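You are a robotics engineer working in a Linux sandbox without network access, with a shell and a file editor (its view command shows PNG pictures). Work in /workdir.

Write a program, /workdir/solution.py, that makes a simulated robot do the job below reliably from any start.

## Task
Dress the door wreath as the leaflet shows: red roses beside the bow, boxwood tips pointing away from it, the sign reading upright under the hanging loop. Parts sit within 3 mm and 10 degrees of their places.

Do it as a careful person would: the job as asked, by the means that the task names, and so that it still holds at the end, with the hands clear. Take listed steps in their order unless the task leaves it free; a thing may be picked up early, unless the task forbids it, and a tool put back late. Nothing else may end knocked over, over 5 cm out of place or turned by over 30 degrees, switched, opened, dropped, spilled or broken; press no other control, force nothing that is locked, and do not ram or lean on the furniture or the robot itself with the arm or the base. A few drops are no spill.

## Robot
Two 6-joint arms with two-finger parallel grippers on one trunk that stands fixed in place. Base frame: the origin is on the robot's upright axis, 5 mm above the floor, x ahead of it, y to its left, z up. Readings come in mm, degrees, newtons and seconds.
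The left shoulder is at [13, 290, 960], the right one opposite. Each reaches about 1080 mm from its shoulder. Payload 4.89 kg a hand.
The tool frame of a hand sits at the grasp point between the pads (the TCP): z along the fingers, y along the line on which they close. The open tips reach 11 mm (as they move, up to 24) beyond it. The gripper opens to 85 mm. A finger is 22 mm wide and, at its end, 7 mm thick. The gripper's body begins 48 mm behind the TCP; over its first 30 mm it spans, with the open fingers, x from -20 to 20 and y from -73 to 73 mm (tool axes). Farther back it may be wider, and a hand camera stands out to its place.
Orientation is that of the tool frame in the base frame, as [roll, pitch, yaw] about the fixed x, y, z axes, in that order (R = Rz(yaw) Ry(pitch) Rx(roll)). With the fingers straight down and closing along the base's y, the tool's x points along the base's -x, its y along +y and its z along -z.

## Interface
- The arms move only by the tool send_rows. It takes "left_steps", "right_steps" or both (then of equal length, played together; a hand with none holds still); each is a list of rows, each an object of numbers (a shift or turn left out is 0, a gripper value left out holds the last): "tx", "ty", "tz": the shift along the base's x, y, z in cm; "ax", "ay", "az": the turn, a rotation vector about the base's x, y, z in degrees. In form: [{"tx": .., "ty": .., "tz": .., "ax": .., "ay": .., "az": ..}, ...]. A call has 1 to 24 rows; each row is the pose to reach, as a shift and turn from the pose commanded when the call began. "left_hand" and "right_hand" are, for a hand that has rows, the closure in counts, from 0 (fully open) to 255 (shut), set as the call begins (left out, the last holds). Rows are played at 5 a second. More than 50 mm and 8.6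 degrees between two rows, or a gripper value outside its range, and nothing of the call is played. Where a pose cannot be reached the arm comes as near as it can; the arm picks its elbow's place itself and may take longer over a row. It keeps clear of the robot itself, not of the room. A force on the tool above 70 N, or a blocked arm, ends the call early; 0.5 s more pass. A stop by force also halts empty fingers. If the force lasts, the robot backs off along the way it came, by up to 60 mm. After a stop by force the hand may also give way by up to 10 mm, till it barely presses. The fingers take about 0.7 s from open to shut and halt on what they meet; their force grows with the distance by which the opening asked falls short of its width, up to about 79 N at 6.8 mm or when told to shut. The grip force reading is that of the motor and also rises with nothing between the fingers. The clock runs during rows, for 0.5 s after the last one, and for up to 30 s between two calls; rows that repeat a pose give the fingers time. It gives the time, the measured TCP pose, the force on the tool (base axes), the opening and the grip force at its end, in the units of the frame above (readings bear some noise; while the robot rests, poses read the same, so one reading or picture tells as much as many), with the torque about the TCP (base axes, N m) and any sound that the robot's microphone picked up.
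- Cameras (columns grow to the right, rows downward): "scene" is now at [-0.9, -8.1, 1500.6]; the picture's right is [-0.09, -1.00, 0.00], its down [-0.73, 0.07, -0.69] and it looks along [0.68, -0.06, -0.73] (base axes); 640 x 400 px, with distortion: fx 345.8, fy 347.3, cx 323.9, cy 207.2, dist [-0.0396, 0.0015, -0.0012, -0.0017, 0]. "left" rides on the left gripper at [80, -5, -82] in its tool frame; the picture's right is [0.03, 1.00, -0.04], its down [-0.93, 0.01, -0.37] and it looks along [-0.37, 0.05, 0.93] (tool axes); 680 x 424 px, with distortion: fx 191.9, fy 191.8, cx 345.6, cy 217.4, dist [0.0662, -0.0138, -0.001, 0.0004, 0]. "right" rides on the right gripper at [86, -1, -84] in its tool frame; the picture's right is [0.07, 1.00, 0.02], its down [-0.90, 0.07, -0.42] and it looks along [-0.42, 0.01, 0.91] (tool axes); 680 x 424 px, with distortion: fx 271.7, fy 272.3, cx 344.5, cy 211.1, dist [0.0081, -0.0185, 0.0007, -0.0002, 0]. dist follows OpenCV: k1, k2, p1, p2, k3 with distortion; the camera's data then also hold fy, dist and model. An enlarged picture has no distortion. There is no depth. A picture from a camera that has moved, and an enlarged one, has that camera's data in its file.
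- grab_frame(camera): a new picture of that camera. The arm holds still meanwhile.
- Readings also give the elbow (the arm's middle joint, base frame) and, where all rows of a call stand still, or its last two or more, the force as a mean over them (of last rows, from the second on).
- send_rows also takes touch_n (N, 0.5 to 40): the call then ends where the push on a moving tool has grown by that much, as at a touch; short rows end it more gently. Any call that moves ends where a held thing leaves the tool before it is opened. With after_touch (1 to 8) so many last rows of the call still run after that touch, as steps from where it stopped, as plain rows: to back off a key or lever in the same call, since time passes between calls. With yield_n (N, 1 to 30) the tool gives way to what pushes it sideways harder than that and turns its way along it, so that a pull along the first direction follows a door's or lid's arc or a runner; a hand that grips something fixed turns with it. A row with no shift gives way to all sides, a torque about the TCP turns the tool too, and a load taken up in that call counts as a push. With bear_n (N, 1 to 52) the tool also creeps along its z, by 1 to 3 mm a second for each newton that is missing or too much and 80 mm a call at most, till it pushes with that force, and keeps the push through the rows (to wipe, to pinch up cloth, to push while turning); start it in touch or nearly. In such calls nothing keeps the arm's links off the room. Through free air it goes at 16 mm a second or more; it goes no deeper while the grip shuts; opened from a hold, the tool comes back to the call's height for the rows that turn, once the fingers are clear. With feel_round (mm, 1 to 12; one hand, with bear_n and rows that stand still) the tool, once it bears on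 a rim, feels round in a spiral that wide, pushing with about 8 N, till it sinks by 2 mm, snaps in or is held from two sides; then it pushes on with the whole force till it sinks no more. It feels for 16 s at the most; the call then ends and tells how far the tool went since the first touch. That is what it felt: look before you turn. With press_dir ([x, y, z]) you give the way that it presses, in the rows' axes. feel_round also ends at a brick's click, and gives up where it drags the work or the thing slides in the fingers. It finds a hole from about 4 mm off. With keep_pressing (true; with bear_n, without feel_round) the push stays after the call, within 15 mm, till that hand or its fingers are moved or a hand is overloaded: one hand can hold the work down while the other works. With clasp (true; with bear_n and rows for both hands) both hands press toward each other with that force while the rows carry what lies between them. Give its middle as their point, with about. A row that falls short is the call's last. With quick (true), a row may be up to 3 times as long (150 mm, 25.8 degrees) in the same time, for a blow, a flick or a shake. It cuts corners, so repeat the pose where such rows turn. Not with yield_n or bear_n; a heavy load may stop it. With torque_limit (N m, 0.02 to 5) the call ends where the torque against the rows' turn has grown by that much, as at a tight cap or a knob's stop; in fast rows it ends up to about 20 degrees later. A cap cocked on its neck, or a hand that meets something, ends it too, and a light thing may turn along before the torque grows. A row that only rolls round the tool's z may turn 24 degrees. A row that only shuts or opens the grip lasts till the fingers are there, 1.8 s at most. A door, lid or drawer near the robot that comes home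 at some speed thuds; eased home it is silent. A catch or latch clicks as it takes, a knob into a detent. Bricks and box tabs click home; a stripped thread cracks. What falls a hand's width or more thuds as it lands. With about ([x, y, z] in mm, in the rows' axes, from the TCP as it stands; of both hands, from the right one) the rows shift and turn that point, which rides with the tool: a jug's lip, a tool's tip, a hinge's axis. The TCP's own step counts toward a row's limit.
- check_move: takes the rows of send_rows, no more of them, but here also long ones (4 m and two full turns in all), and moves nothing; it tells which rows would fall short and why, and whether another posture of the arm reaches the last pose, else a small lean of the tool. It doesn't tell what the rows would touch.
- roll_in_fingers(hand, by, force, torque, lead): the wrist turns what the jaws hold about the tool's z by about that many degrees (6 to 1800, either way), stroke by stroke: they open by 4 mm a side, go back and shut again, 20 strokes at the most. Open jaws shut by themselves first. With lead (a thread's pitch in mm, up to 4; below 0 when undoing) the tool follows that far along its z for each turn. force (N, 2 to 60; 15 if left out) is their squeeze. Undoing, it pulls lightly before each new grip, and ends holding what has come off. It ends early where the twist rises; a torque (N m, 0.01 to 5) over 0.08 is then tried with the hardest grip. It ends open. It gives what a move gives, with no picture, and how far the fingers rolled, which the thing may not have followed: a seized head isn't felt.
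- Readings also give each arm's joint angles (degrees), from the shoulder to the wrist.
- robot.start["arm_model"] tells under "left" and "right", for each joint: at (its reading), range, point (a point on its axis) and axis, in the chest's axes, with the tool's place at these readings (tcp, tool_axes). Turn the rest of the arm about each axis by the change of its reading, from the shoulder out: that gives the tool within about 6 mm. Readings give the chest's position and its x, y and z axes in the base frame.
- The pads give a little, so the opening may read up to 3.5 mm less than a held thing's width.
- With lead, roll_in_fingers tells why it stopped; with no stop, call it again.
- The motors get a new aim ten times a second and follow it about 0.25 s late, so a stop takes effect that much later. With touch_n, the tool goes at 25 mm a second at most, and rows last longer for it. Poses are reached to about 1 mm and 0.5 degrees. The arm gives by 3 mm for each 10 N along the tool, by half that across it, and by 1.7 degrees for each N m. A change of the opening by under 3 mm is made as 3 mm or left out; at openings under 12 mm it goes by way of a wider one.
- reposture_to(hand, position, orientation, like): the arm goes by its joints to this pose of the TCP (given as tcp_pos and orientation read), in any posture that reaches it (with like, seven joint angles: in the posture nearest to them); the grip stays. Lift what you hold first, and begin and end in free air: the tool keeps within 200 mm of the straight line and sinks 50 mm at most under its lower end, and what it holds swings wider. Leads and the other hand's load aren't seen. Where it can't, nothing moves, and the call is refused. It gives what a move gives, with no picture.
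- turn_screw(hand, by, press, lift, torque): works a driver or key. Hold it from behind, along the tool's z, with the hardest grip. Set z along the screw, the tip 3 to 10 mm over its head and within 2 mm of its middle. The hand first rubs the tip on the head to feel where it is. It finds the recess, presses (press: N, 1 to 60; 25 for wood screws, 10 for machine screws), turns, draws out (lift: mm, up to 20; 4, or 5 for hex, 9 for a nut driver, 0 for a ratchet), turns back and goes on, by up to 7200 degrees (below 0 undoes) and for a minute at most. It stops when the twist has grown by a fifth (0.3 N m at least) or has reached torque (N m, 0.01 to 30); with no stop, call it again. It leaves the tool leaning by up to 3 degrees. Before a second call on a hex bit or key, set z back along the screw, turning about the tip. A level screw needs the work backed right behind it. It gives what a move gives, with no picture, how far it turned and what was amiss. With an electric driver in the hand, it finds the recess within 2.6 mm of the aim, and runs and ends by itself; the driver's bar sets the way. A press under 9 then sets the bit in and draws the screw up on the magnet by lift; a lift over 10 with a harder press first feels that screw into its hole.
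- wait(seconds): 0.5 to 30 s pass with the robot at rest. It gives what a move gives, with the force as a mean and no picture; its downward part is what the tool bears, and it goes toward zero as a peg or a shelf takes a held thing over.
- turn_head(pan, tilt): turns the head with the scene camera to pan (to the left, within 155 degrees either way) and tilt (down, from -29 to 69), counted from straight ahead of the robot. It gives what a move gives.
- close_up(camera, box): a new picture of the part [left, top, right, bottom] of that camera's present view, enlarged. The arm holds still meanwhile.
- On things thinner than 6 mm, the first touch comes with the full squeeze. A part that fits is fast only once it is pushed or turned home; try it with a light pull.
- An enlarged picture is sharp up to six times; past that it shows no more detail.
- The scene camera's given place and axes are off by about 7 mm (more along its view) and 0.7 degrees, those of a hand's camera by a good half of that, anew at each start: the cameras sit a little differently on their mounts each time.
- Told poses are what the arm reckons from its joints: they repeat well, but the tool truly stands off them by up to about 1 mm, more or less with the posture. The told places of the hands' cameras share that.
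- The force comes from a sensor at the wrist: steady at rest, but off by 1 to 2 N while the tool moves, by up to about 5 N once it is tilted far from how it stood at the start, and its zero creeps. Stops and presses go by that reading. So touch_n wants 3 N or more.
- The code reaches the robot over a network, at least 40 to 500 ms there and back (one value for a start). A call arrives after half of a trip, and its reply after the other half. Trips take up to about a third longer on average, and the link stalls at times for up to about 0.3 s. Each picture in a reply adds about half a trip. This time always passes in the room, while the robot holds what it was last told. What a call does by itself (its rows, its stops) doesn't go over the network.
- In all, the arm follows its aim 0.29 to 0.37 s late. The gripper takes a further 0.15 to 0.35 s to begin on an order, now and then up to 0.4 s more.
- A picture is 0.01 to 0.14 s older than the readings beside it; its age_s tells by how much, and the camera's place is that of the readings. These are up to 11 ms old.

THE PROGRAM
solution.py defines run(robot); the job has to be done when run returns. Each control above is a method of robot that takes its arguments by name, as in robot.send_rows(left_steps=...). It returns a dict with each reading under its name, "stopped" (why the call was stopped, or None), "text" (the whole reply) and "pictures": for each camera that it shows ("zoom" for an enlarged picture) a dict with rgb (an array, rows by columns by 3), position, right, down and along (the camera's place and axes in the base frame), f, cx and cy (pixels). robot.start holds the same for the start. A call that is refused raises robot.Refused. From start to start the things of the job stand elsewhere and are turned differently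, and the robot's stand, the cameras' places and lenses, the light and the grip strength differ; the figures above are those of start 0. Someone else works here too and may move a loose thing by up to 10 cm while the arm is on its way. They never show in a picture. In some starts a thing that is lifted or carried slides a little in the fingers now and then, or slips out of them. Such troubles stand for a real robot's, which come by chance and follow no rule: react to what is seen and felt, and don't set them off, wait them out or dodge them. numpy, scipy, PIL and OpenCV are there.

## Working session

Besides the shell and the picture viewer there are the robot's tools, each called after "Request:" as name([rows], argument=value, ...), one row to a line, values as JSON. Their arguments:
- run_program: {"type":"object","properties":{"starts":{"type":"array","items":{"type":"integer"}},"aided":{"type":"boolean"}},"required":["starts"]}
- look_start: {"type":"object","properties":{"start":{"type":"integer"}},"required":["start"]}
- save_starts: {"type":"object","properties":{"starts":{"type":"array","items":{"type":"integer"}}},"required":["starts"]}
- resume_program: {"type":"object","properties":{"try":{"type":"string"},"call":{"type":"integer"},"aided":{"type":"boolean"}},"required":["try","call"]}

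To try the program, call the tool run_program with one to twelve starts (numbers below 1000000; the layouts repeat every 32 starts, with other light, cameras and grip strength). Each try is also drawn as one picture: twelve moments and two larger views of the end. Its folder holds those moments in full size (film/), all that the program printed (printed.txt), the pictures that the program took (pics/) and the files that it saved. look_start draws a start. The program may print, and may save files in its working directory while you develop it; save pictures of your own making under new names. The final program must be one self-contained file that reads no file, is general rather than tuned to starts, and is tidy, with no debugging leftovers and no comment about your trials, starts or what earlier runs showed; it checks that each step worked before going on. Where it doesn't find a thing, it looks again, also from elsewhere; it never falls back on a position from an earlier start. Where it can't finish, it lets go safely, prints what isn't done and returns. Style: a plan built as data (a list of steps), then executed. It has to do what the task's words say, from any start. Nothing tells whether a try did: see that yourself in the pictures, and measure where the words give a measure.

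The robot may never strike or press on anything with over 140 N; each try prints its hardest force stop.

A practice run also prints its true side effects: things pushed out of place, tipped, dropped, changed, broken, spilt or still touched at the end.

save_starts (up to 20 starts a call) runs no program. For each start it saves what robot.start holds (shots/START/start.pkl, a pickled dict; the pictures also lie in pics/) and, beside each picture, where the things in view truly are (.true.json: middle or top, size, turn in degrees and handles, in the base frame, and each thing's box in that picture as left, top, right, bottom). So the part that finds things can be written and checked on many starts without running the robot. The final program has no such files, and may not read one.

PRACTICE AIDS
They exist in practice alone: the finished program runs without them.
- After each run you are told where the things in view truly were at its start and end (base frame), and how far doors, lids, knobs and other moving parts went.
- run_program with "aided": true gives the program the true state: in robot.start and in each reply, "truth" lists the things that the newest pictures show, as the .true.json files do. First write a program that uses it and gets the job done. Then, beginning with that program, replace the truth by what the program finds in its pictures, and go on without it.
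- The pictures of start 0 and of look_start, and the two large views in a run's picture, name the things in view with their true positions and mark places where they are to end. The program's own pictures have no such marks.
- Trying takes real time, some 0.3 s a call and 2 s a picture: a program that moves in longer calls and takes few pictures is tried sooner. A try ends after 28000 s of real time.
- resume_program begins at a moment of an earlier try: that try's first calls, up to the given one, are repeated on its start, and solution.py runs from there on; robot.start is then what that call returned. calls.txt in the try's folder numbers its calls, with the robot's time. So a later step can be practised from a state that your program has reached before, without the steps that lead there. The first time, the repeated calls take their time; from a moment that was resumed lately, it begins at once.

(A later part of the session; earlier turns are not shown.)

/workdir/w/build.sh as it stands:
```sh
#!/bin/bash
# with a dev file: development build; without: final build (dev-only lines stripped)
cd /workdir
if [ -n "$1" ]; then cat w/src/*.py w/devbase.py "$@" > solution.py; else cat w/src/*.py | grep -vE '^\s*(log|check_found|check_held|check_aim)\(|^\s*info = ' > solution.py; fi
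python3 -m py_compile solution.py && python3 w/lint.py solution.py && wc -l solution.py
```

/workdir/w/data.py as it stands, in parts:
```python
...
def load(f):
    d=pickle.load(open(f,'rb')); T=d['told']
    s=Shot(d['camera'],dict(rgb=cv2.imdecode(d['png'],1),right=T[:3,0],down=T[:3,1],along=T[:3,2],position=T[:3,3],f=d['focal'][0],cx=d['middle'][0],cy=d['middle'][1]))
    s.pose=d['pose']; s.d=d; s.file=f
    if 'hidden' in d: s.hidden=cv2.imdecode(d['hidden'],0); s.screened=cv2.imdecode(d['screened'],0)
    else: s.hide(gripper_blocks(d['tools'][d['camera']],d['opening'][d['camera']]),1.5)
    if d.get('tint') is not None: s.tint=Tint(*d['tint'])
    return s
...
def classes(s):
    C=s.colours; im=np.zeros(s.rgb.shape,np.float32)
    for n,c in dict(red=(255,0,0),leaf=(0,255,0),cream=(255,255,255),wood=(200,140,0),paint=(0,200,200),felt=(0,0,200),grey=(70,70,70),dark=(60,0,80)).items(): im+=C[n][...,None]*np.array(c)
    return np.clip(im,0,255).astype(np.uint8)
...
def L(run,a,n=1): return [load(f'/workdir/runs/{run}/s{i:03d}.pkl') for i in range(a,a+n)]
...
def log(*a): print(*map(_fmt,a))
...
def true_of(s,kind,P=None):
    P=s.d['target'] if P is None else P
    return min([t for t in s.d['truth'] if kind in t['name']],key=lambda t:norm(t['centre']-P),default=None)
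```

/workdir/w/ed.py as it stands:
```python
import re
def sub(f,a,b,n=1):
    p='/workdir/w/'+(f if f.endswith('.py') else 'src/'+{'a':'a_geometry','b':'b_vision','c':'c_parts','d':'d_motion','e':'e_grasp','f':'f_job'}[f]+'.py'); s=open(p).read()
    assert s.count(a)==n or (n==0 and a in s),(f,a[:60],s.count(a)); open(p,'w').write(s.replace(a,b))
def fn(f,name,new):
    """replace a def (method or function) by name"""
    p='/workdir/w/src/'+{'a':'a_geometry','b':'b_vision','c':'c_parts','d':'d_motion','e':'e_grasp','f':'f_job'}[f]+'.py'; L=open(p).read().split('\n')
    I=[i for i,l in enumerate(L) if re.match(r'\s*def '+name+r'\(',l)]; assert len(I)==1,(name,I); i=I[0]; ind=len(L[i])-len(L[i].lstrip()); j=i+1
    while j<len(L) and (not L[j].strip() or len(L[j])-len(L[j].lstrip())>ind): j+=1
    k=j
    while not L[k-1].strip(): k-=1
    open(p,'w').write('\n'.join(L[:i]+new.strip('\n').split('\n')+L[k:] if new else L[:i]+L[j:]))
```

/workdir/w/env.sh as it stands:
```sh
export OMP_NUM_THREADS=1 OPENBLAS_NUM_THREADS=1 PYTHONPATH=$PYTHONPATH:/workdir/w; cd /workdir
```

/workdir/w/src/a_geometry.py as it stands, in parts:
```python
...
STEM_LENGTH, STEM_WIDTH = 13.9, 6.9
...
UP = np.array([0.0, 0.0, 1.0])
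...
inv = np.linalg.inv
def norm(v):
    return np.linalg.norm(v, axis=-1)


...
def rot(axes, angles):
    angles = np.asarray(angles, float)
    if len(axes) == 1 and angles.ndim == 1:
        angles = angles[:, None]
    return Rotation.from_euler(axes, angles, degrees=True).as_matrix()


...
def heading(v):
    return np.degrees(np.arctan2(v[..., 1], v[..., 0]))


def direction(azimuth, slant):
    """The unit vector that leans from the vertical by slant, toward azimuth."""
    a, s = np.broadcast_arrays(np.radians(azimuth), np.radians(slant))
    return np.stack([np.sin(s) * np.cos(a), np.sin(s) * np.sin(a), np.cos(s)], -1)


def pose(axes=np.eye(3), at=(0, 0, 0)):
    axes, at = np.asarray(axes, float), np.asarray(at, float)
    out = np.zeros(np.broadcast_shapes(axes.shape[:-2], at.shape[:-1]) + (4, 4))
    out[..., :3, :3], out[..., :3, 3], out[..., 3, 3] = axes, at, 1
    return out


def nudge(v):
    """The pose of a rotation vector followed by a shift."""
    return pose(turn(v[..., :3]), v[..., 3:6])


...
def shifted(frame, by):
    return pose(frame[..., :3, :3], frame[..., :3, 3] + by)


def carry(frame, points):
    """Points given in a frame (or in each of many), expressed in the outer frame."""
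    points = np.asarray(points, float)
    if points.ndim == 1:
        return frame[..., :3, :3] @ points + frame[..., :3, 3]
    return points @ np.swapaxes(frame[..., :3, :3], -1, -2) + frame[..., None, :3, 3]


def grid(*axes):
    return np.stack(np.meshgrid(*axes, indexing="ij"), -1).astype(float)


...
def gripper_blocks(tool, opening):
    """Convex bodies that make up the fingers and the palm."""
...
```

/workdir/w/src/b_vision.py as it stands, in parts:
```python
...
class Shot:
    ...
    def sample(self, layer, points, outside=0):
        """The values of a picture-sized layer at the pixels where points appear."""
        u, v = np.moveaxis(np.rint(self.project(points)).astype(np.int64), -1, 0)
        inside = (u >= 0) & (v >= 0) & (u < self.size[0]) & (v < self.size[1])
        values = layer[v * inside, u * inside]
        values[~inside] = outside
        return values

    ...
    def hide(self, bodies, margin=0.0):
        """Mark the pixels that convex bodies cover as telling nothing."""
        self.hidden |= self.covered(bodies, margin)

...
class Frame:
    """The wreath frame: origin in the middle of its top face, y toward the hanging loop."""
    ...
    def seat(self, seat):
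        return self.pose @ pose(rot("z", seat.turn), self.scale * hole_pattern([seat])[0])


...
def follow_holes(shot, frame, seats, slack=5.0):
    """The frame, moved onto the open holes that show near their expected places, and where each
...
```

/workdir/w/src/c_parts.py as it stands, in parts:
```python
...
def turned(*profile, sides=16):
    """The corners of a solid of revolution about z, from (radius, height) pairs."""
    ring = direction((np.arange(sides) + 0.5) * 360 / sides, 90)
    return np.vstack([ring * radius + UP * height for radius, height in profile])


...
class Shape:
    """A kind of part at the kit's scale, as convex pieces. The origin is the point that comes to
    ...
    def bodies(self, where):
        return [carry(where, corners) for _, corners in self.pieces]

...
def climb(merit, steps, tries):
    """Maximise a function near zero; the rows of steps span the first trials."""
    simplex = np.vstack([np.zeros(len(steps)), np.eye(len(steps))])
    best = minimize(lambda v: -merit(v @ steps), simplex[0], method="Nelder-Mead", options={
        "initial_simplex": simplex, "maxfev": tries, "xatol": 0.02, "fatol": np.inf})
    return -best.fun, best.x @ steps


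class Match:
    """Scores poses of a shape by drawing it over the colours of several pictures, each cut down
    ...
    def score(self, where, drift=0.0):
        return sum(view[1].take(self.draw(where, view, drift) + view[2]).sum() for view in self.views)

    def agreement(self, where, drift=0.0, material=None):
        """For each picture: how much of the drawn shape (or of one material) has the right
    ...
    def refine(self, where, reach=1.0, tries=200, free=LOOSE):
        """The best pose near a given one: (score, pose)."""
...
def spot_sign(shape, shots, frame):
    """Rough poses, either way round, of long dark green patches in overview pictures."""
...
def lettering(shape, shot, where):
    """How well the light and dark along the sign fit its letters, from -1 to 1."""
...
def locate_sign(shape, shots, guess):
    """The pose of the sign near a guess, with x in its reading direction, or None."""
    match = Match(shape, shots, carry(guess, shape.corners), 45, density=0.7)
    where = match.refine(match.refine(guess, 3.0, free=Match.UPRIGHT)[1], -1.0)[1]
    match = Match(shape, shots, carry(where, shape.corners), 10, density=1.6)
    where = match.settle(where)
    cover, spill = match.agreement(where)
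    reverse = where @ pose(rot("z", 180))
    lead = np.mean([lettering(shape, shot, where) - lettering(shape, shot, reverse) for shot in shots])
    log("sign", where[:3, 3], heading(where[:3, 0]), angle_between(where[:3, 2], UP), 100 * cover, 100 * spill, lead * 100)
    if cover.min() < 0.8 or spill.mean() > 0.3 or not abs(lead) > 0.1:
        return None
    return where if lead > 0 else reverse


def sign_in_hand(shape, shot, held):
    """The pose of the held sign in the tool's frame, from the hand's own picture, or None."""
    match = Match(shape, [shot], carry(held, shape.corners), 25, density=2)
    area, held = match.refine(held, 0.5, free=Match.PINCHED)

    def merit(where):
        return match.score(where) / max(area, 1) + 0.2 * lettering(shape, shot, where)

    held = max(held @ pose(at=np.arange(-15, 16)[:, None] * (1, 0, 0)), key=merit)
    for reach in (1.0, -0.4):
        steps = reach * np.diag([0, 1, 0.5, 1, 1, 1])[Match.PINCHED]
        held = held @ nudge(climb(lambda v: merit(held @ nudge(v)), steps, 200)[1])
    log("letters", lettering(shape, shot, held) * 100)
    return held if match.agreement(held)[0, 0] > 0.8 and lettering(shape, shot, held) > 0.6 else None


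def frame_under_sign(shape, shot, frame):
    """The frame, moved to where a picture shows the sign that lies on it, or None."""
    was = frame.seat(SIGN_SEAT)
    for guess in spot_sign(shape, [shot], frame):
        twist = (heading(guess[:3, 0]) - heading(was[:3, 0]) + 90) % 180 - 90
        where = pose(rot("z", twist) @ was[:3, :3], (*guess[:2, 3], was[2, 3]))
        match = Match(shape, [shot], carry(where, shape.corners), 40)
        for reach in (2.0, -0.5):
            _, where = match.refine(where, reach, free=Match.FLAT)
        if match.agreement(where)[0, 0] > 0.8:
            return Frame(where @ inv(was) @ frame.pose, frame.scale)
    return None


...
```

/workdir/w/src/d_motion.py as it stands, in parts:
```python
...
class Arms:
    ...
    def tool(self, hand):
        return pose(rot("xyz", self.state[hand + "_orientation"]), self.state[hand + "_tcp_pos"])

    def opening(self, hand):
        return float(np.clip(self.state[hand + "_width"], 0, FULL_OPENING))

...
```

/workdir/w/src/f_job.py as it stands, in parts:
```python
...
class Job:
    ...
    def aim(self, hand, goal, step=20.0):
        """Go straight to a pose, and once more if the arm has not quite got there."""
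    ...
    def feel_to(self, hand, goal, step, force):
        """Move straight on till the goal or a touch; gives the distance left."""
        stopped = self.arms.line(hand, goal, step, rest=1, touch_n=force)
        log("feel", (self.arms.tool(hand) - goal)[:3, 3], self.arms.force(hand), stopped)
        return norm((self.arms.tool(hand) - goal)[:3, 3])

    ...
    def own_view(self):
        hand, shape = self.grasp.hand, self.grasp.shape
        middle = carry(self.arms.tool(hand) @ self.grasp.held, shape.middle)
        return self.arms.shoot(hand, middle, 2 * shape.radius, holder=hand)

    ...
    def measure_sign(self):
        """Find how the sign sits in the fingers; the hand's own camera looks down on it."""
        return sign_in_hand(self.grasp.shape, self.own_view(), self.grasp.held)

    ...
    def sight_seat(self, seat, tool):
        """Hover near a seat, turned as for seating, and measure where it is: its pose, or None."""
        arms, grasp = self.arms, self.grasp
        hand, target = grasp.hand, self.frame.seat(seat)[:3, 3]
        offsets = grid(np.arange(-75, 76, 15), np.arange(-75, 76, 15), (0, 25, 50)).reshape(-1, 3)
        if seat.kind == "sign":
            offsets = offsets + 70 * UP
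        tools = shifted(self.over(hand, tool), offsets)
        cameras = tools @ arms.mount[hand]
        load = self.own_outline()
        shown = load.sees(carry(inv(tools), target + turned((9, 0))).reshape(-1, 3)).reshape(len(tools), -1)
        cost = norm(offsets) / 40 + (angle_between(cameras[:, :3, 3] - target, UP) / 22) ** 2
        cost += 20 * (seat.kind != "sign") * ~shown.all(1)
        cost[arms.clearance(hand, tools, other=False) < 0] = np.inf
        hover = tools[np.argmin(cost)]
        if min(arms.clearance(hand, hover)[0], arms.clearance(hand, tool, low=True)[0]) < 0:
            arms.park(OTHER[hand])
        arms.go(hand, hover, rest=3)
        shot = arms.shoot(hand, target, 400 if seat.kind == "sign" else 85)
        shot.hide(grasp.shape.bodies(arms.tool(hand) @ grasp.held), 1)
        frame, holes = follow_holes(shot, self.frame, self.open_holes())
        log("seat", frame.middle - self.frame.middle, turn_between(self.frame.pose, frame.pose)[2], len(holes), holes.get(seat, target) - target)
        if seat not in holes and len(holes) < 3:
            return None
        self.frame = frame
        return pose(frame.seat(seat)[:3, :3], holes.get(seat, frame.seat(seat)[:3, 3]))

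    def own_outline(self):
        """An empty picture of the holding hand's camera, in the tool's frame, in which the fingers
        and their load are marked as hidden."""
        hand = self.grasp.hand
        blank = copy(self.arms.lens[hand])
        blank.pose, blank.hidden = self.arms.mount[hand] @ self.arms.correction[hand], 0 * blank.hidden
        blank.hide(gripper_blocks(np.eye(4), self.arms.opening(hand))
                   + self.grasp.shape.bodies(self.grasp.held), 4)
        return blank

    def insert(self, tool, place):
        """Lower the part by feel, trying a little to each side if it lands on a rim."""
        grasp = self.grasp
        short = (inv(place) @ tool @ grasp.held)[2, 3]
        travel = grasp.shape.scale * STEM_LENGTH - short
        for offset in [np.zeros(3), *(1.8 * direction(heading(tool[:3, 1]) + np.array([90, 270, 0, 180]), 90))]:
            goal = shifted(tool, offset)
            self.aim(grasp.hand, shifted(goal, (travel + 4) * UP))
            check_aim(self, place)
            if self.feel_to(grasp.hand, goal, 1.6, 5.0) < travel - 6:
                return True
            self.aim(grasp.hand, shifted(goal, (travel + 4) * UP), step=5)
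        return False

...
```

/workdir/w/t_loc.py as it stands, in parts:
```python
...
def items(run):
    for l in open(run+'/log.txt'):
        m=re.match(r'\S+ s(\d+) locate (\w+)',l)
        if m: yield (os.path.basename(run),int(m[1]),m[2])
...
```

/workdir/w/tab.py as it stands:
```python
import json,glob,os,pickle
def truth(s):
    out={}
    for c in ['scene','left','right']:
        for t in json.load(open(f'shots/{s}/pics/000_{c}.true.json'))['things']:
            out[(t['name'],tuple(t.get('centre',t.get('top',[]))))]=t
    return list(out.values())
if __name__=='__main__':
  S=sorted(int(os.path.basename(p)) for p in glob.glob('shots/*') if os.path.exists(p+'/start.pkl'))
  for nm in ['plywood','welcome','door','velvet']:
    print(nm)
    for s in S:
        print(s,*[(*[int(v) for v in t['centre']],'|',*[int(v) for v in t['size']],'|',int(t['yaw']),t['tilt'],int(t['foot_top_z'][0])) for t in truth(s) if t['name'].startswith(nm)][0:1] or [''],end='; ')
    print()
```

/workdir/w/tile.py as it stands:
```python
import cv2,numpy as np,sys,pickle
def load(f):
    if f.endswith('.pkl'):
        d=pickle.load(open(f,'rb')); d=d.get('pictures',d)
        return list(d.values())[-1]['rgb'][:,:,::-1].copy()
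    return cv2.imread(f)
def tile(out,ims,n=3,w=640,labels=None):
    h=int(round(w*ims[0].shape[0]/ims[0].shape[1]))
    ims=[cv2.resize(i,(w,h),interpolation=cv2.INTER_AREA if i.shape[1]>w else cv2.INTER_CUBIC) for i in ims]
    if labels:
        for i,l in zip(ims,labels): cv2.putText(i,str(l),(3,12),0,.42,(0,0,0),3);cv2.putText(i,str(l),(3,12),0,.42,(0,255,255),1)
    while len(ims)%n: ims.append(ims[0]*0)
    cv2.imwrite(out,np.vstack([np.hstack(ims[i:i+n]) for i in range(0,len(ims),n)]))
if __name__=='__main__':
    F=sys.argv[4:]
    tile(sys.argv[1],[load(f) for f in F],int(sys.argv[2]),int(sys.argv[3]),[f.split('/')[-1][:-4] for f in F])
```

View /workdir/w/a.png

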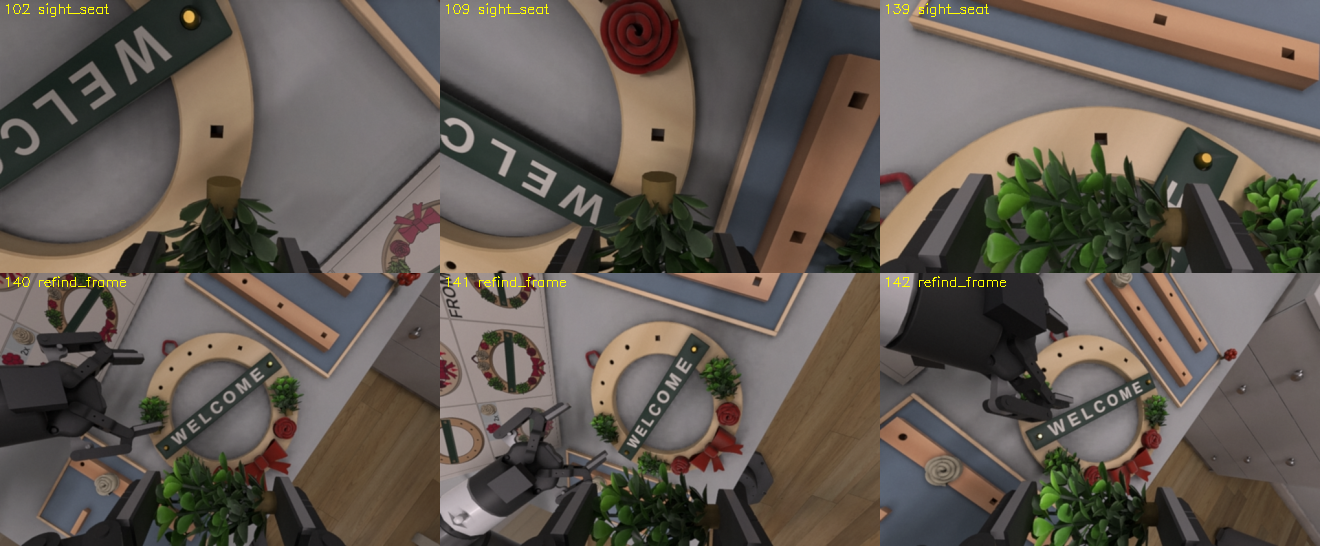

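```bash
. /workdir/w/env.sh; cat > w/t_refind.py <<'E'
import data; from data import *
ims=[]
for f in sorted(glob.glob(f'/workdir/runs/{sys.argv[1]}/s[0-9]*.pkl')):
    if pickle.load(open(f,'rb'))['tag']!='refind_frame': continue
    s=load(f); F=Frame(*s.d['frame']); sh=Shape('sign',F.scale)
    if 'sign' not in s.d['seated']: continue
    G=frame_under_sign(sh,s,F); t=true_of(s,'frame') if s.d['truth'] else None
    log(f[14:],len(spot_sign(sh,[s],F)),G and t and [*(G.middle-t['centre'])[:2],(heading(G.pose[:3,0])-t['yaw']+180)%360-180],G and len(follow_holes(s,G,[h for h in HOLES if h.name not in s.d['seated']])[1]))
    if G is None: ims.append(cv2.resize(classes(s)[...,::-1]//(1+2*s.hidden[...,None]),None,fx=.6,fy=.6))
if ims: cv2.imwrite('/workdir/w/a.png',np.hstack(ims[:3]))
E
python w/t_refind.py '015*'
```

```text
015_start33/s064.pkl 1 [-10.9 -11.8 -0.4] 9
015_start33/s227.pkl 1 None None
015_start33/s228.pkl 1 None None
015_start33/s229.pkl 1 [-8.3 -13.4 -0.1] 0
015_start37/s074.pkl 1 [-7.9 -14.3 -0.1] 6
015_start38/s140.pkl 1 None None
015_start38/s141.pkl 1 None None
015_start38/s142.pkl 1 None None
015_start38/s233.pkl 1 None None
015_start38/s234.pkl 1 None None
015_start38/s235.pkl 1 [-14.2 -10.9 -0.3] 0
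015_start46/s215.pkl 1 [-13.4 -8.9 0.4] 0
015_start52/s196.pkl 1 [-12.6 5.7 -0.3] 0
```

View /workdir/w/a.png

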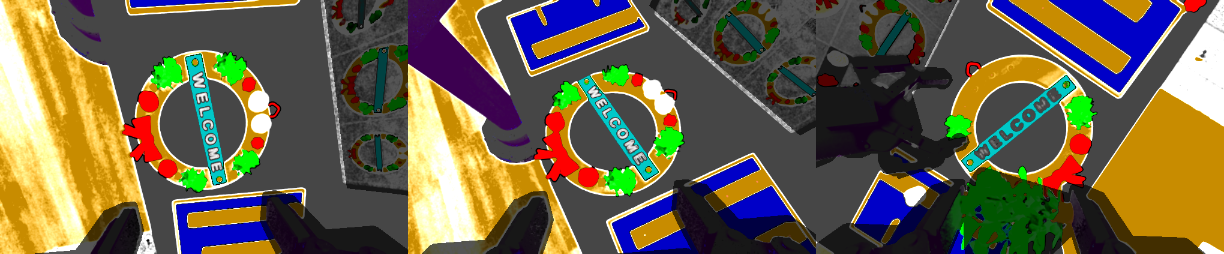

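```bash
. /workdir/w/env.sh; cat > /tmp/e.py <<'E'
from ed import *
sub('c','''        if match.agreement(where)[0, 0] > 0.8:
            return Frame''','''        log("under", match.agreement(where)[0, 0] * 100, lettering(shape, shot, where) * 100)
        if match.agreement(where)[0, 0] > 0.5 and lettering(shape, shot, where) > 0.45:
            return Frame''')
sub('t_refind.py',"*(G.middle-t['centre'])[:2]","*carry(inv(G.pose),t['centre'])[:2]/G.scale")
E
python /tmp/e.py; python w/t_refind.py '01[45]*' | paste - - | cut -c1-90; cat runs/01[345]*/log.txt | grep " sign \[" | grep -v "guess\|sits" | sed -E 's/.*\] -?[0-9.]+ [0-9.]+ //' | tr '\n' ';'
```

```text
under 93 97	014_start2/s128.pkl 1 [0.4 15.0 0.1] 5
under 94 83	014_start2/s133.pkl 1 [-1.0 14.8 0.2] 5
under 93 91	014_start2/s138.pkl 1 [-1.0 14.8 0.2] 5
under 93 83	014_start2/s151.pkl 1 [-1.0 14.9 -0.1] 5
under 94 94	014_start2/s156.pkl 1 [-0.4 14.6 -0.0] 5
under 94 84	014_start2/s169.pkl 1 [-0.8 15.0 0.0] 5
under 94 75	014_start2/s174.pkl 1 [-1.9 14.8 0.2] 5
under 94 83	014_start2/s187.pkl 1 [-1.0 14.9 0.0] 5
under 94 96	014_start2/s192.pkl 1 [-0.0 14.5 0.0] 5
under 94 88	014_start2/s205.pkl 1 [-1.1 14.7 0.2] 5
under 93 94	014_start2/s210.pkl 1 [-0.5 14.3 0.1] 5
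under 94 92	014_start2/s223.pkl 1 [-0.7 14.8 0.1] 5
under 94 83	014_start2/s228.pkl 1 [-1.3 15.1 0.1] 5
under 94 92	014_start2/s241.pkl 1 [-0.7 15.2 0.1] 5
under 93 97	014_start2/s246.pkl 1 [-0.2 14.6 0.2] 5
under 94 97	014_start2/s259.pkl 1 [0.5 14.7 0.1] 5
under 94 82	014_start2/s264.pkl 1 [-1.1 14.8 0.2] 5
under 94 88	014_start2/s277.pkl 1 [-0.9 14.8 0.4] 5
under 93 93	014_start2/s282.pkl 1 [0.7 14.9 0.2] 5
under 93 84	014_start2/s296.pkl 1 [-0.8 14.9 -0.0] 5
under 93 91	014_start2/s301.pkl 1 [-0.7 14.5 -0.1] 5
under 94 97	014_start2/s314.pkl 1 [0.4 14.5 0.1] 5
under 93 94	014_start2/s319.pkl 1 [-0.7 14.6 0.1] 5
under 94 64	014_start25/s083.pkl 1 [-2.0 15.3 0.2] 6
under 92 95	014_start25/s165.pkl 1 [-0.2 15.6 0.0] 5
under 92 83	014_start25/s250.pkl 1 [-0.8 15.3 -0.4] 0
under 85 77	014_start3/s064.pkl 1 [2.7 15.6 0.8] 9
under 89 89	014_start3/s122.pkl 1 [1.0 16.0 0.8] 5
under 80 81	014_start3/s244.pkl 1 [-2.2 16.0 0.0] 0
under 83 86	014_start3/s245.pkl 1 [1.8 16.5 -0.0] 0
under 84 62	014_start3/s249.pkl 1 [-3.0 16.0 -0.0] 0
under 80 87	014_start8/s108.pkl 1 [-0.2 15.6 -0.3] 7
under 84 86	014_start8/s232.pkl 1 [-0.4 16.7 0.2] 0
under 95 61	014_start9/s068.pkl 1 [1.7 16.5 0.5] 6
under 93 94	014_start9/s200.pkl 1 [-2.0 16.3 -0.1] 0
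under 80 93	015_start33/s064.pkl 1 [1.2 16.0 -0.4] 9
under 78 80	015_start33/s227.pkl 1 [-1.0 15.9 -0.1] 0
under 78 63	015_start33/s228.pkl 1 [4.0 15.8 -0.2] 0
under 83 82	015_start33/s229.pkl 1 [-1.2 15.7 -0.1] 0
under 87 37.7	015_start37/s074.pkl 1 None None
under 74 80	015_start38/s140.pkl 1 [3.1 15.6 0.1] 5
under 75 89	015_start38/s141.pkl 1 [3.0 15.4 -0.6] 5
under 76 71	015_start38/s142.pkl 1 [-1.6 15.6 -0.6] 4
under 78 84	015_start38/s233.pkl 1 [-0.8 16.2 -0.3] 0
under 75 84	015_start38/s234.pkl 1 [3.5 16.0 -0.3] 0
under 82 77	015_start38/s235.pkl 1 [-1.4 16.4 -0.3] 0
under 90 85	015_start46/s215.pkl 1 [2.3 16.7 0.4] 0
under 93 90	015_start52/s196.pkl 1 [1.3 14.6 -0.3] 0
[94 90 89] [0.0 0.0 0.0] -57;[98 99 97] [0.0 0.0 0.0] -54;[98 95 98] [0.0 0.0 0.1] 47.4;[95 94 93] [0.0 0.0 0.0] -54;[98 97 97] [0.0 0.0 0.0] -59;[96 94 94] [0.0 0.0 0.0] -57;[96 91 94] [0.0 0.0 0.0] -55;[95 90 88] [0.0 0.0 0.0] -57;[97 98 96] [0.0 0.0 0.0] -54;[95 94 94] [0.0 0.0 0.0] -54;[96 93 93] [0.2 0.0 0.0] 55;[98 98 97] [0.0 0.0 0.0] -58;[97 94 95] [0.0 0.0 0.0] -52;[98 91 95] [0.0 0.0 0.0] -48.3;[97 93 93] [0.0 0.0 0.0] -46.3;[98 97 96] [0.0 0.0 0.0] 42.6;[97 97 95] [0.0 0.0 0.0] -44.1;[97 92 92] [0.0 0.0 0.0] -60;[99 92 95] [0.0 0.0 0.0] 58;[98 96 96] [0.0 0.0 0.0] -55;
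```

```bash
. /workdir/w/env.sh; cat > /tmp/e.py <<'E'
from ed import *
fn('c','sign_in_hand','''def align_sign(shape, shot, where, free):
    """The sign's pose near a given one, by its outline and its letters in a picture, or None."""
    match = Match(shape, [shot], carry(where, shape.corners), 30, density=2)
    for reach in (1.0, -0.4):
        area, where = match.refine(where, reach, free=free)

    def merit(trial):
        return match.score(trial) / max(area, 1) + 0.2 * lettering(shape, shot, trial)

    where = max(where @ pose(at=np.arange(-15, 16)[:, None] * (1, 0, 0)), key=merit)
    for reach in (1.0, -0.4):
        steps = reach * np.diag([0, 1, 0.5, 1, 1, 1])[free]
        where = where @ nudge(climb(lambda v: merit(where @ nudge(v)), steps, 200)[1])
    log("letters", match.agreement(where)[0, 0] * 100, lettering(shape, shot, where) * 100)
    fits = match.agreement(where)[0, 0] > 0.6 and lettering(shape, shot, where) > 0.6
    return where if fits else None
''')
fn('c','frame_under_sign','''def frame_under_sign(shape, shot, frame):
    """The frame, moved to where a picture shows the sign that lies on it, or None."""
    was = frame.seat(SIGN_SEAT)
    for guess in spot_sign(shape, [shot], frame):
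        twist = (heading(guess[:3, 0]) - heading(was[:3, 0]) + 90) % 180 - 90
        where = pose(rot("z", twist) @ was[:3, :3], (*guess[:2, 3], was[2, 3]))
        where = align_sign(shape, shot, where, Match.FLAT)
        if where is not None:
            return Frame(where @ inv(was) @ frame.pose, frame.scale)
    return None
''')
sub('c','if cover.min() < 0.8 or spill','if cover.min() < 0.72 or spill')
sub('f','return sign_in_hand(self.grasp.shape, self.own_view(), self.grasp.held)','return align_sign(self.grasp.shape, self.own_view(), self.grasp.held, Match.PINCHED)')
sub('f','''        blank.hide(gripper_blocks(np.eye(4), self.arms.opening(hand))
                   + self.grasp.shape.bodies(self.grasp.held), 4)
''','''        blank.hide(gripper_blocks(np.eye(4), self.arms.opening(hand)), 4)
        blank.hide([self.arms.load[hand][:, :3], *self.grasp.shape.bodies(self.grasp.held)], 5)
''')
sub('f','''        cost += 20 * (seat.kind != "sign") * ~shown.all(1)
''','''        cost += 20 * (seat.kind != "sign") * ~shown.all(1) + arms.dice.uniform(0, 0.3, len(cost))
''')
fn('f','insert','''    def insert(self, tool, place):
        """Lower the part by feel, trying a little to each side if it lands on a rim."""
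        grasp = self.grasp
        travel = grasp.shape.scale * STEM_LENGTH - (inv(place) @ tool @ grasp.held)[2, 3]
        sides = direction(heading(tool[:3, 1]) + np.array([0, 180, 90, 270]), 90)
        for goal in (tool, *shifted(tool, 1.8 * sides)):
            self.aim(grasp.hand, shifted(goal, (travel + 4) * UP))
            if self.feel_to(grasp.hand, goal, 1.6, 5.0) < travel - 6:
                return True
            self.aim(grasp.hand, shifted(goal, (travel + 4) * UP), step=5)
        return False
''')
E
python /tmp/e.py; python w/t_refind.py '015*' | paste - - | cut -c1-90; w/build.sh w/dev_full.py
```

```text
letters 81 96	015_start33/s064.pkl 1 [0.1 15.7 -0.3] 9
letters 78 96	015_start33/s227.pkl 1 [0.7 15.8 -0.1] 0
letters 78 95	015_start33/s228.pkl 1 [1.7 16.0 -0.1] 0
letters 83 94	015_start33/s229.pkl 1 [0.1 15.6 -0.2] 0
letters 86 97	015_start37/s074.pkl 1 [-0.6 15.1 -0.2] 6
letters 74 97	015_start38/s140.pkl 1 [1.4 15.7 -0.1] 5
letters 75 97	015_start38/s141.pkl 1 [1.9 15.6 -0.5] 5
letters 76 97	015_start38/s142.pkl 1 [0.6 15.5 -0.2] 4
letters 79 98	015_start38/s233.pkl 1 [0.6 16.2 -0.4] 0
letters 76 97	015_start38/s234.pkl 1 [2.1 15.9 -0.4] 0
letters 83 96	015_start38/s235.pkl 1 [0.1 16.6 -0.5] 0
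letters 91 96	015_start46/s215.pkl 1 [0.9 16.7 0.5] 0
letters 93 96	015_start52/s196.pkl 1 [0.6 14.7 -0.2] 0
2305 solution.py
```

Request:
run_program(starts=[91,69,56,71,95,79], aided=true)

```text
start 91: the program ran to its end; ended at 1535 s after 697 calls; force stops 0; side effects: none; picture: runs/016_start91/film.png
truly, at the start (base frame, mm): plywood wreath frame middle [712.0, -76.0, 761.0], turned -33.0 degrees; boxwood pick middle [762.0, -339.0, 775.0], turned 54.0 degrees; boxwood pick middle [400.0, -48.0, 766.0], turned 0.0 degrees; boxwood pick middle [811.0, -271.0, 775.0], turned 54.0 degrees; boxwood pick middle [534.0, 38.0, 775.0], turned 44.0 degrees; red felt rose middle [915.0, -285.0, 772.0], turned -66.0 degrees; red felt rose middle [680.0, 195.0, 763.0], turned 12.0 degrees; cream felt rose middle [887.0, -166.0, 772.0], turned 123.0 degrees; cream felt rose middle [564.0, 134.0, 771.0], turned -130.0 degrees; berry pick middle [826.0, -174.0, 770.0], turned -131.0 degrees; berry pick middle [1040.0, -296.0, 765.0], turned 16.0 degrees; velvet bow pick middle [889.0, -416.0, 782.0], turned -150.0 degrees; welcome sign middle [481.0, 123.0, 769.0], turned -147.0 degrees; left pick board middle [510.0, 84.0, 757.0], turned -46.0 degrees; door wreath leaflet middle [902.0, 113.0, 871.0], turned -45.0 degrees; right pick board middle [860.0, -289.0, 757.0], turned -36.0 degrees
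truly, at the end (base frame, mm): plywood wreath frame middle [712.0, -75.0, 761.0], turned -33.0 degrees; boxwood pick middle [758.0, -183.0, 770.0], turned 34.0 degrees; boxwood pick middle [813.0, -86.0, 770.0], turned 91.0 degrees; boxwood pick middle [594.0, -77.0, 770.0], turned 85.0 degrees; boxwood pick middle [661.0, 13.0, 770.0], turned 24.0 degrees; red felt rose middle [601.0, -128.0, 767.0], turned 18.0 degrees; red felt rose middle [708.0, -198.0, 767.0], turned -50.0 degrees; cream felt rose middle [745.0, 14.0, 767.0], turned 144.0 degrees; cream felt rose middle [780.0, -8.0, 767.0], turned 112.0 degrees; berry pick middle [801.0, -38.0, 769.0], turned -28.0 degrees; berry pick middle [709.0, 22.0, 769.0], turned 30.0 degrees; velvet bow pick middle [635.0, -192.0, 769.0], turned -35.0 degrees; welcome sign middle [708.0, -82.0, 768.0], turned -33.0 degrees
The wreath is dressed.
seated 12 real 1327 cpu 138 pics 226

start 69: the program ran to its end; ended at 1213 s after 652 calls; force stops 0; side effects: none; picture: runs/016_start69/film.png
truly, at the start (base frame, mm): plywood wreath frame middle [780.0, -125.0, 766.0], turned -44.0 degrees; boxwood pick middle [820.0, -419.0, 780.0], turned 54.0 degrees; boxwood pick middle [506.0, -85.0, 775.0], turned -65.0 degrees; boxwood pick middle [850.0, -310.0, 775.0], turned 81.0 degrees; boxwood pick middle [569.0, -3.0, 777.0], turned -19.0 degrees; red felt rose middle [993.0, -401.0, 775.0], turned -47.0 degrees; red felt rose middle [730.0, 124.0, 778.0], turned -14.0 degrees; cream felt rose middle [995.0, -274.0, 775.0], turned -12.0 degrees; cream felt rose middle [669.0, 47.0, 777.0], turned -3.0 degrees; berry pick middle [876.0, -246.0, 770.0], turned 161.0 degrees; berry pick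 middle [1100.0, -367.0, 770.0], turned -11.0 degrees; velvet bow pick middle [909.0, -523.0, 771.0], turned 55.0 degrees; welcome sign middle [556.0, 94.0, 774.0], turned 38.0 degrees; left pick board middle [592.0, 48.0, 762.0], turned -48.0 degrees; right pick board middle [922.0, -367.0, 762.0], turned -36.0 degrees
truly, at the end (base frame, mm): plywood wreath frame middle [780.0, -125.0, 766.0], turned -44.0 degrees; boxwood pick middle [660.0, -103.0, 775.0], turned 77.0 degrees; boxwood pick middle [746.0, -25.0, 775.0], turned 14.0 degrees; boxwood pick middle [881.0, -157.0, 775.0], turned 80.0 degrees; boxwood pick middle [805.0, -244.0, 775.0], turned 21.0 degrees; red felt rose middle [751.0, -249.0, 772.0], turned -46.0 degrees; red felt rose middle [656.0, -157.0, 772.0], turned -26.0 degrees; cream felt rose middle [832.0, -42.0, 772.0], turned -145.0 degrees; cream felt rose middle [862.0, -71.0, 772.0], turned -56.0 degrees; berry pick middle [878.0, -106.0, 774.0], turned 110.0 degrees; berry pick middle [797.0, -26.0, 774.0], turned -7.0 degrees; velvet bow pick middle [678.0, -228.0, 774.0], turned -46.0 degrees; welcome sign middle [774.0, -131.0, 773.0], turned -44.0 degrees
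The wreath is dressed.
seated 12 real 1147 cpu 128 pics 217

start 56: the program ran to its end; ended at 1472 s after 763 calls; force stops 0; side effects: none; picture: runs/016_start56/film.png
truly, at the start (base frame, mm): plywood wreath frame middle [700.0, 39.0, 748.0], turned -56.0 degrees; boxwood pick middle [687.0, -193.0, 754.0], turned 52.0 degrees; boxwood pick middle [401.0, 48.0, 757.0], turned -125.0 degrees; boxwood pick middle [784.0, -109.0, 758.0], turned -33.0 degrees; boxwood pick middle [509.0, 139.0, 762.0], turned 55.0 degrees; red felt rose middle [993.0, -181.0, 750.0], turned 72.0 degrees; red felt rose middle [546.0, 289.0, 759.0], turned -129.0 degrees; cream felt rose middle [872.0, -30.0, 758.0], turned 35.0 degrees; cream felt rose middle [551.0, 197.0, 760.0], turned 153.0 degrees; berry pick middle [792.0, -279.0, 759.0], turned -49.0 degrees; berry pick middle [981.0, -259.0, 752.0], turned 125.0 degrees; velvet bow pick middle [898.0, -359.0, 752.0], turned 25.0 degrees; welcome sign middle [436.0, 208.0, 756.0], turned -126.0 degrees; door wreath leaflet middle [869.0, 243.0, 861.0], turned -38.0 degrees; left pick board middle [475.0, 180.0, 744.0], turned -35.0 degrees; right pick board middle [869.0, -161.0, 744.0], turned -42.0 degrees
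truly, at the end (base frame, mm): plywood wreath frame middle [699.0, 39.0, 748.0], turned -55.0 degrees; boxwood pick middle [684.0, 144.0, 757.0], turned 1.0 degrees; boxwood pick middle [585.0, 84.0, 757.0], turned 64.0 degrees; boxwood pick middle [792.0, -12.0, 757.0], turned 69.0 degrees; boxwood pick middle [701.0, -83.0, 757.0], turned 9.0 degrees; red felt rose middle [571.0, 31.0, 754.0], turned 138.0 degrees; red felt rose middle [646.0, -77.0, 754.0], turned -23.0 degrees; cream felt rose middle [765.0, 111.0, 754.0], turned 68.0 degrees; cream felt rose middle [789.0, 76.0, 754.0], turned 137.0 degrees; berry pick middle [799.0, 39.0, 756.0], turned 26.0 degrees; berry pick middle [734.0, 133.0, 756.0], turned 98.0 degrees; velvet bow pick middle [579.0, -44.0, 757.0], turned -56.0 degrees; welcome sign middle [691.0, 34.0, 755.0], turned -55.0 degrees
The wreath is dressed.
seated 12 real 1311 cpu 151 pics 243

start 71: the program ran to its end; ended at 1216 s after 613 calls; force stops 0; side effects: none; picture: runs/016_start71/film.png
truly, at the start (base frame, mm): plywood wreath frame middle [632.0, -141.0, 754.0], turned -59.0 degrees; boxwood pick middle [638.0, -423.0, 756.0], turned 156.0 degrees; boxwood pick middle [358.0, -91.0, 760.0], turned -60.0 degrees; boxwood pick middle [757.0, -327.0, 768.0], turned 40.0 degrees; boxwood pick middle [487.0, 0.0, 768.0], turned 40.0 degrees; red felt rose middle [910.0, -440.0, 756.0], turned 166.0 degrees; red felt rose middle [608.0, 108.0, 766.0], turned -29.0 degrees; cream felt rose middle [847.0, -236.0, 765.0], turned 139.0 degrees; cream felt rose middle [521.0, 72.0, 763.0], turned -76.0 degrees; berry pick middle [833.0, -306.0, 765.0], turned -98.0 degrees; berry pick middle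 [957.0, -405.0, 751.0], turned 55.0 degrees; velvet bow pick middle [769.0, -489.0, 765.0], turned 152.0 degrees; welcome sign middle [446.0, 88.0, 762.0], turned -153.0 degrees; right pick board middle [802.0, -352.0, 750.0], turned -45.0 degrees; left pick board middle [465.0, 48.0, 750.0], turned -50.0 degrees; door wreath leaflet middle [870.0, 34.0, 867.0], turned -50.0 degrees
truly, at the end (base frame, mm): plywood wreath frame middle [631.0, -142.0, 754.0], turned -60.0 degrees; boxwood pick middle [717.0, -198.0, 763.0], turned 64.0 degrees; boxwood pick middle [624.0, -41.0, 763.0], turned -2.0 degrees; boxwood pick middle [625.0, -260.0, 763.0], turned 3.0 degrees; boxwood pick middle [525.0, -91.0, 763.0], turned 57.0 degrees; red felt rose middle [509.0, -141.0, 760.0], turned -104.0 degrees; red felt rose middle [573.0, -251.0, 760.0], turned -66.0 degrees; cream felt rose middle [700.0, -78.0, 760.0], turned 90.0 degrees; cream felt rose middle [721.0, -114.0, 760.0], turned -95.0 degrees; berry pick middle [672.0, -55.0, 762.0], turned -69.0 degrees; berry pick middle [727.0, -149.0, 762.0], turned 162.0 degrees; velvet bow pick middle [511.0, -213.0, 762.0], turned -59.0 degrees; welcome sign middle [624.0, -147.0, 761.0], turned -60.0 degrees
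The wreath is dressed.
seated 12 real 1094 cpu 120 pics 207

start 95: the program ran to its end; ended at 1210 s after 661 calls; force stops 0; side effects: none; picture: runs/016_start95/film.png
truly, at the start (base frame, mm): plywood wreath frame middle [755.0, -193.0, 757.0], turned -59.0 degrees; boxwood pick middle [798.0, -503.0, 768.0], turned 113.0 degrees; boxwood pick middle [411.0, -143.0, 763.0], turned 117.0 degrees; boxwood pick middle [721.0, -461.0, 763.0], turned -69.0 degrees; boxwood pick middle [558.0, -76.0, 771.0], turned 35.0 degrees; red felt rose middle [1028.0, -440.0, 765.0], turned -154.0 degrees; red felt rose middle [667.0, 1.0, 769.0], turned 61.0 degrees; cream felt rose middle [989.0, -358.0, 767.0], turned -47.0 degrees; cream felt rose middle [616.0, -35.0, 769.0], turned -110.0 degrees; berry pick middle [853.0, -459.0, 766.0], turned -136.0 degrees; berry pick middle [912.0, -578.0, 761.0], turned 39.0 degrees; velvet bow pick middle [975.0, -515.0, 762.0], turned 45.0 degrees; welcome sign middle [504.0, 7.0, 765.0], turned -141.0 degrees; left pick board middle [539.0, -26.0, 753.0], turned -55.0 degrees; door wreath leaflet middle [939.0, -14.0, 864.0], turned -45.0 degrees; right pick board middle [899.0, -421.0, 753.0], turned -60.0 degrees
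truly, at the end (base frame, mm): plywood wreath frame middle [756.0, -192.0, 757.0], turned -59.0 degrees; boxwood pick middle [644.0, -141.0, 766.0], turned 60.0 degrees; boxwood pick middle [747.0, -87.0, 766.0], turned 1.0 degrees; boxwood pick middle [846.0, -248.0, 766.0], turned 65.0 degrees; boxwood pick middle [750.0, -315.0, 766.0], turned 5.0 degrees; red felt rose middle [628.0, -193.0, 763.0], turned -58.0 degrees; red felt rose middle [696.0, -306.0, 763.0], turned 36.0 degrees; cream felt rose middle [849.0, -160.0, 763.0], turned 117.0 degrees; cream felt rose middle [827.0, -124.0, 763.0], turned -162.0 degrees; berry pick middle [797.0, -100.0, 765.0], turned -128.0 degrees; berry pick middle [856.0, -198.0, 765.0], turned 118.0 degrees; velvet bow pick middle [632.0, -268.0, 766.0], turned -57.0 degrees; welcome sign middle [748.0, -197.0, 764.0], turned -59.0 degrees
The wreath is dressed.
seated 12 real 1123 cpu 137 pics 222

start 79: the program ran to its end; ended at 159 s after 88 calls; force stops 0; side effects: none; picture: runs/016_start79/film.png
truly, at the start (base frame, mm): plywood wreath frame middle [771.0, 16.0, 747.0], turned -41.0 degrees; boxwood pick middle [782.0, -260.0, 753.0], turned 143.0 degrees; boxwood pick middle [490.0, 13.0, 752.0], turned 2.0 degrees; boxwood pick middle [898.0, -148.0, 761.0], turned 52.0 degrees; boxwood pick middle [581.0, 135.0, 761.0], turned 49.0 degrees; red felt rose middle [1037.0, -191.0, 756.0], turned 3.0 degrees; red felt rose middle [714.0, 234.0, 759.0], turned -176.0 degrees; cream felt rose middle [954.0, -32.0, 754.0], turned -28.0 degrees; cream felt rose middle [627.0, 187.0, 758.0], turned -163.0 degrees; berry pick middle [877.0, -311.0, 750.0], turned -104.0 degrees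; berry pick middle [1081.0, -134.0, 758.0], turned 73.0 degrees; velvet bow pick middle [974.0, -319.0, 751.0], turned 87.0 degrees; welcome sign middle [522.0, 202.0, 755.0], turned 36.0 degrees; left pick board middle [552.0, 178.0, 743.0], turned -41.0 degrees; right pick board middle [946.0, -168.0, 743.0], turned -38.0 degrees; door wreath leaflet middle [978.0, 222.0, 861.0], turned -42.0 degrees
truly, at the end (base frame, mm): plywood wreath frame middle [771.0, 16.0, 747.0], turned -41.0 degrees; boxwood pick middle [782.0, -260.0, 753.0], turned 143.0 degrees; boxwood pick middle [490.0, 13.0, 752.0], turned 2.0 degrees; boxwood pick middle [898.0, -148.0, 761.0], turned 52.0 degrees; boxwood pick middle [581.0, 135.0, 761.0], turned 49.0 degrees; red felt rose middle [1037.0, -191.0, 756.0], turned 3.0 degrees; red felt rose middle [714.0, 234.0, 759.0], turned -176.0 degrees; cream felt rose middle [954.0, -32.0, 754.0], turned -28.0 degrees; cream felt rose middle [627.0, 187.0, 758.0], turned -163.0 degrees; berry pick middle [877.0, -311.0, 750.0], turned -104.0 degrees; berry pick middle [1081.0, -134.0, 758.0], turned 73.0 degrees; velvet bow pick middle [974.0, -319.0, 751.0], turned 87.0 degrees; welcome sign middle [764.0, 10.0, 754.0], turned -41.0 degrees
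Stopped: the frame is not where it was. Not done: look over the loose parts; fit the bow; fit the red roses beside the bow; fit the boxwood, tips away from the bow; fit the berries; fit the cream roses by the loop; check the finished wreath; take the hands away.
seated 1 real 138 cpu 10 pics 36
```

```bash
. /workdir/w/env.sh; python w/t_refind.py '016_start79' | cut -c1-90; w/lg 016_start79 0 200 'sign|letters|calib'; python - <<'E'
import data; from data import *
a=cv2.imread('/workdir/w/a.png'); s=L('016_start79',30)[0]; a[:,-408:]=cv2.resize(s.rgb[...,::-1],None,fx=.6,fy=.6); cv2.imwrite('/workdir/w/a.png',a)
F=Frame(*s.d['frame'])
for n in (19,27,28,30,31):
    s=L('016_start79',n)[0]
    P=carry(F.seat(SIGN_SEAT),F.scale*grid(np.arange(-100,100,2),[-13,13],[7.8]).reshape(-1,3)); hsv=cv2.cvtColor(s.smooth,cv2.COLOR_RGB2HSV)
    log(n,s.camera,np.percentile(s.sample(hsv,P)*(1,100,1),[20,50,80],axis=0).T,np.median(hsv[...,2]),s.tint.grey*100)
E
```

```text
letters 55 82
016_start79/s030.pkl 1 None None
letters 57 92
016_start79/s031.pkl 1 None None
letters 51 27.0
016_start79/s032.pkl 1 None None
letters 54 93
016_start79/s033.pkl 1 None None
letters 57 91
016_start79/s034.pkl 1 None None
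letters 45.9 82
016_start79/s035.pkl 1 None None
56 s13 calib 1.3 [761 4 749] 103 732 -40.7
82 s21 guess sign [481 175 755]
92 s24 sign [523 203 750] 35.5 0 [83 86 88] [0.4 0 0] 39
108 s26 letters 97 86
108 s26 seating sign 0 1.3
135 s30 sits sign [-1.6 0.7 -0.9] -0.2 100 [76 77 75]
137 s31 letters 55 82
140 s32 letters 57 92
143 s33 letters 51 27
146 s34 letters 54 93
148 s35 letters 57 91
151 s36 letters 45.9 82
19 right [[28.6 57 315] [0.5 0.9 29.3] [177 193 196]] 186 [100 100 91]
27 left [[134 140 143] [16.4 19.0 21.4] [84 89 97]] 168 [111 100 86]
28 left [[137 140 142] [17.8 20.6 22.7] [74 76 86]] 167 [111 100 86]
30 left [[128 134 139] [14.9 16.6 18.1] [88 91 97]] 169 [111 100 86]
31 left [[121 135 142] [12.7 15.5 19.1] [96 102 108]] 176 [111 100 86]
```

View /workdir/w/a.png

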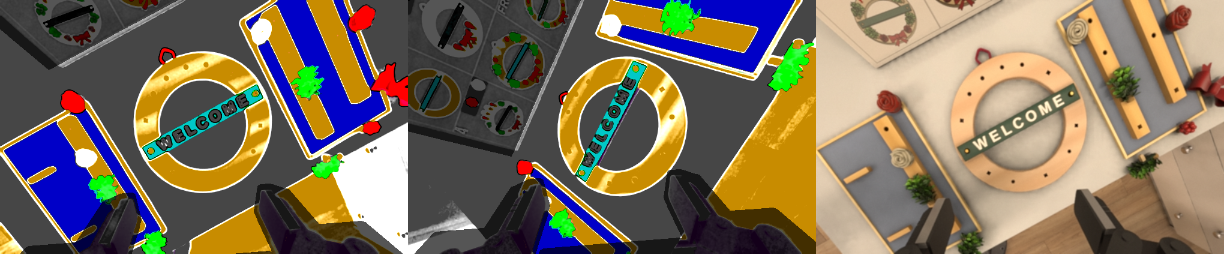

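```bash
. /workdir/w/env.sh; cat > w/t_hues.py <<'E'
import data; from data import *
R={}
for run in sorted(glob.glob('/workdir/runs/'+sys.argv[1])):
    got={}
    for f in sorted(glob.glob(run+'/s[0-9]*.pkl')):
        d=pickle.load(open(f,'rb'))
        if d['tag']!='sits': continue
        F=Frame(*d['frame']); seat=min((SIGN_SEAT,*HOLES),key=lambda t:norm(F.seat(t)[:3,3]-d['target'])); k=(seat.kind,d['camera'])
        if k in got: continue
        s=load(f); hsv=cv2.cvtColor(s.smooth,cv2.COLOR_RGB2HSV); hsv[...,0]=(hsv[...,0]+90)%360-90
        X=np.dstack([hsv*(1,100,100/np.median(hsv[...,2])),100*s.warmth/s.tint.wood])
        P=grid(np.r_[-119:-113,-102:-94,94:102,113:119],np.arange(-12,13,2),[7.8]) if seat.kind=='sign' else grid(np.arange(-7,8),np.arange(-7,8),[12])
        got[k]=np.median(s.sample(X,carry(F.seat(seat),F.scale*P.reshape(-1,3))),axis=0); R.setdefault(seat.kind,[]).append(got[k])
        if seat.kind=='sign': R.setdefault('ring',[]).append(np.median(s.sample(X,carry(F.pose,F.scale*turned((97,0),sides=40))),axis=0))
for k,v in R.items(): log(k,len(v),*np.percentile(v,[0,10,50,90,100],axis=0).T.round().astype(int))
E
python w/t_hues.py '01[1-6]_*'
```

```text
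sign 20 [143 143 148 160 160] [16 17 21 24 27] [33 42 52 60 63] [-43 -39 -28 -19 -17]
ring 20 [27 30 33 41 41] [26 29 33 35 37] [115 125 134 155 165] [94 95 97 99 99]
bow 18 [-18 -13 -8 2 5] [61 62 67 73 77] [69 72 79 96 105] [154 173 202 248 269]
red 20 [-17 -14 -9 9 9] [60 66 72 78 82] [61 64 81 91 99] [167 180 232 281 284]
boxwood 21 [85 88 92 97 100] [44 45 54 64 67] [24 29 35 40 42] [52 65 86 118 129]
berry 16 [-14 -12 -5 6 7] [69 72 79 84 90] [65 71 84 102 110] [200 221 257 346 399]
cream 16 [27 29 35 43 47] [14 16 18 21 22] [89 99 113 128 138] [41 43 50 58 62]
```

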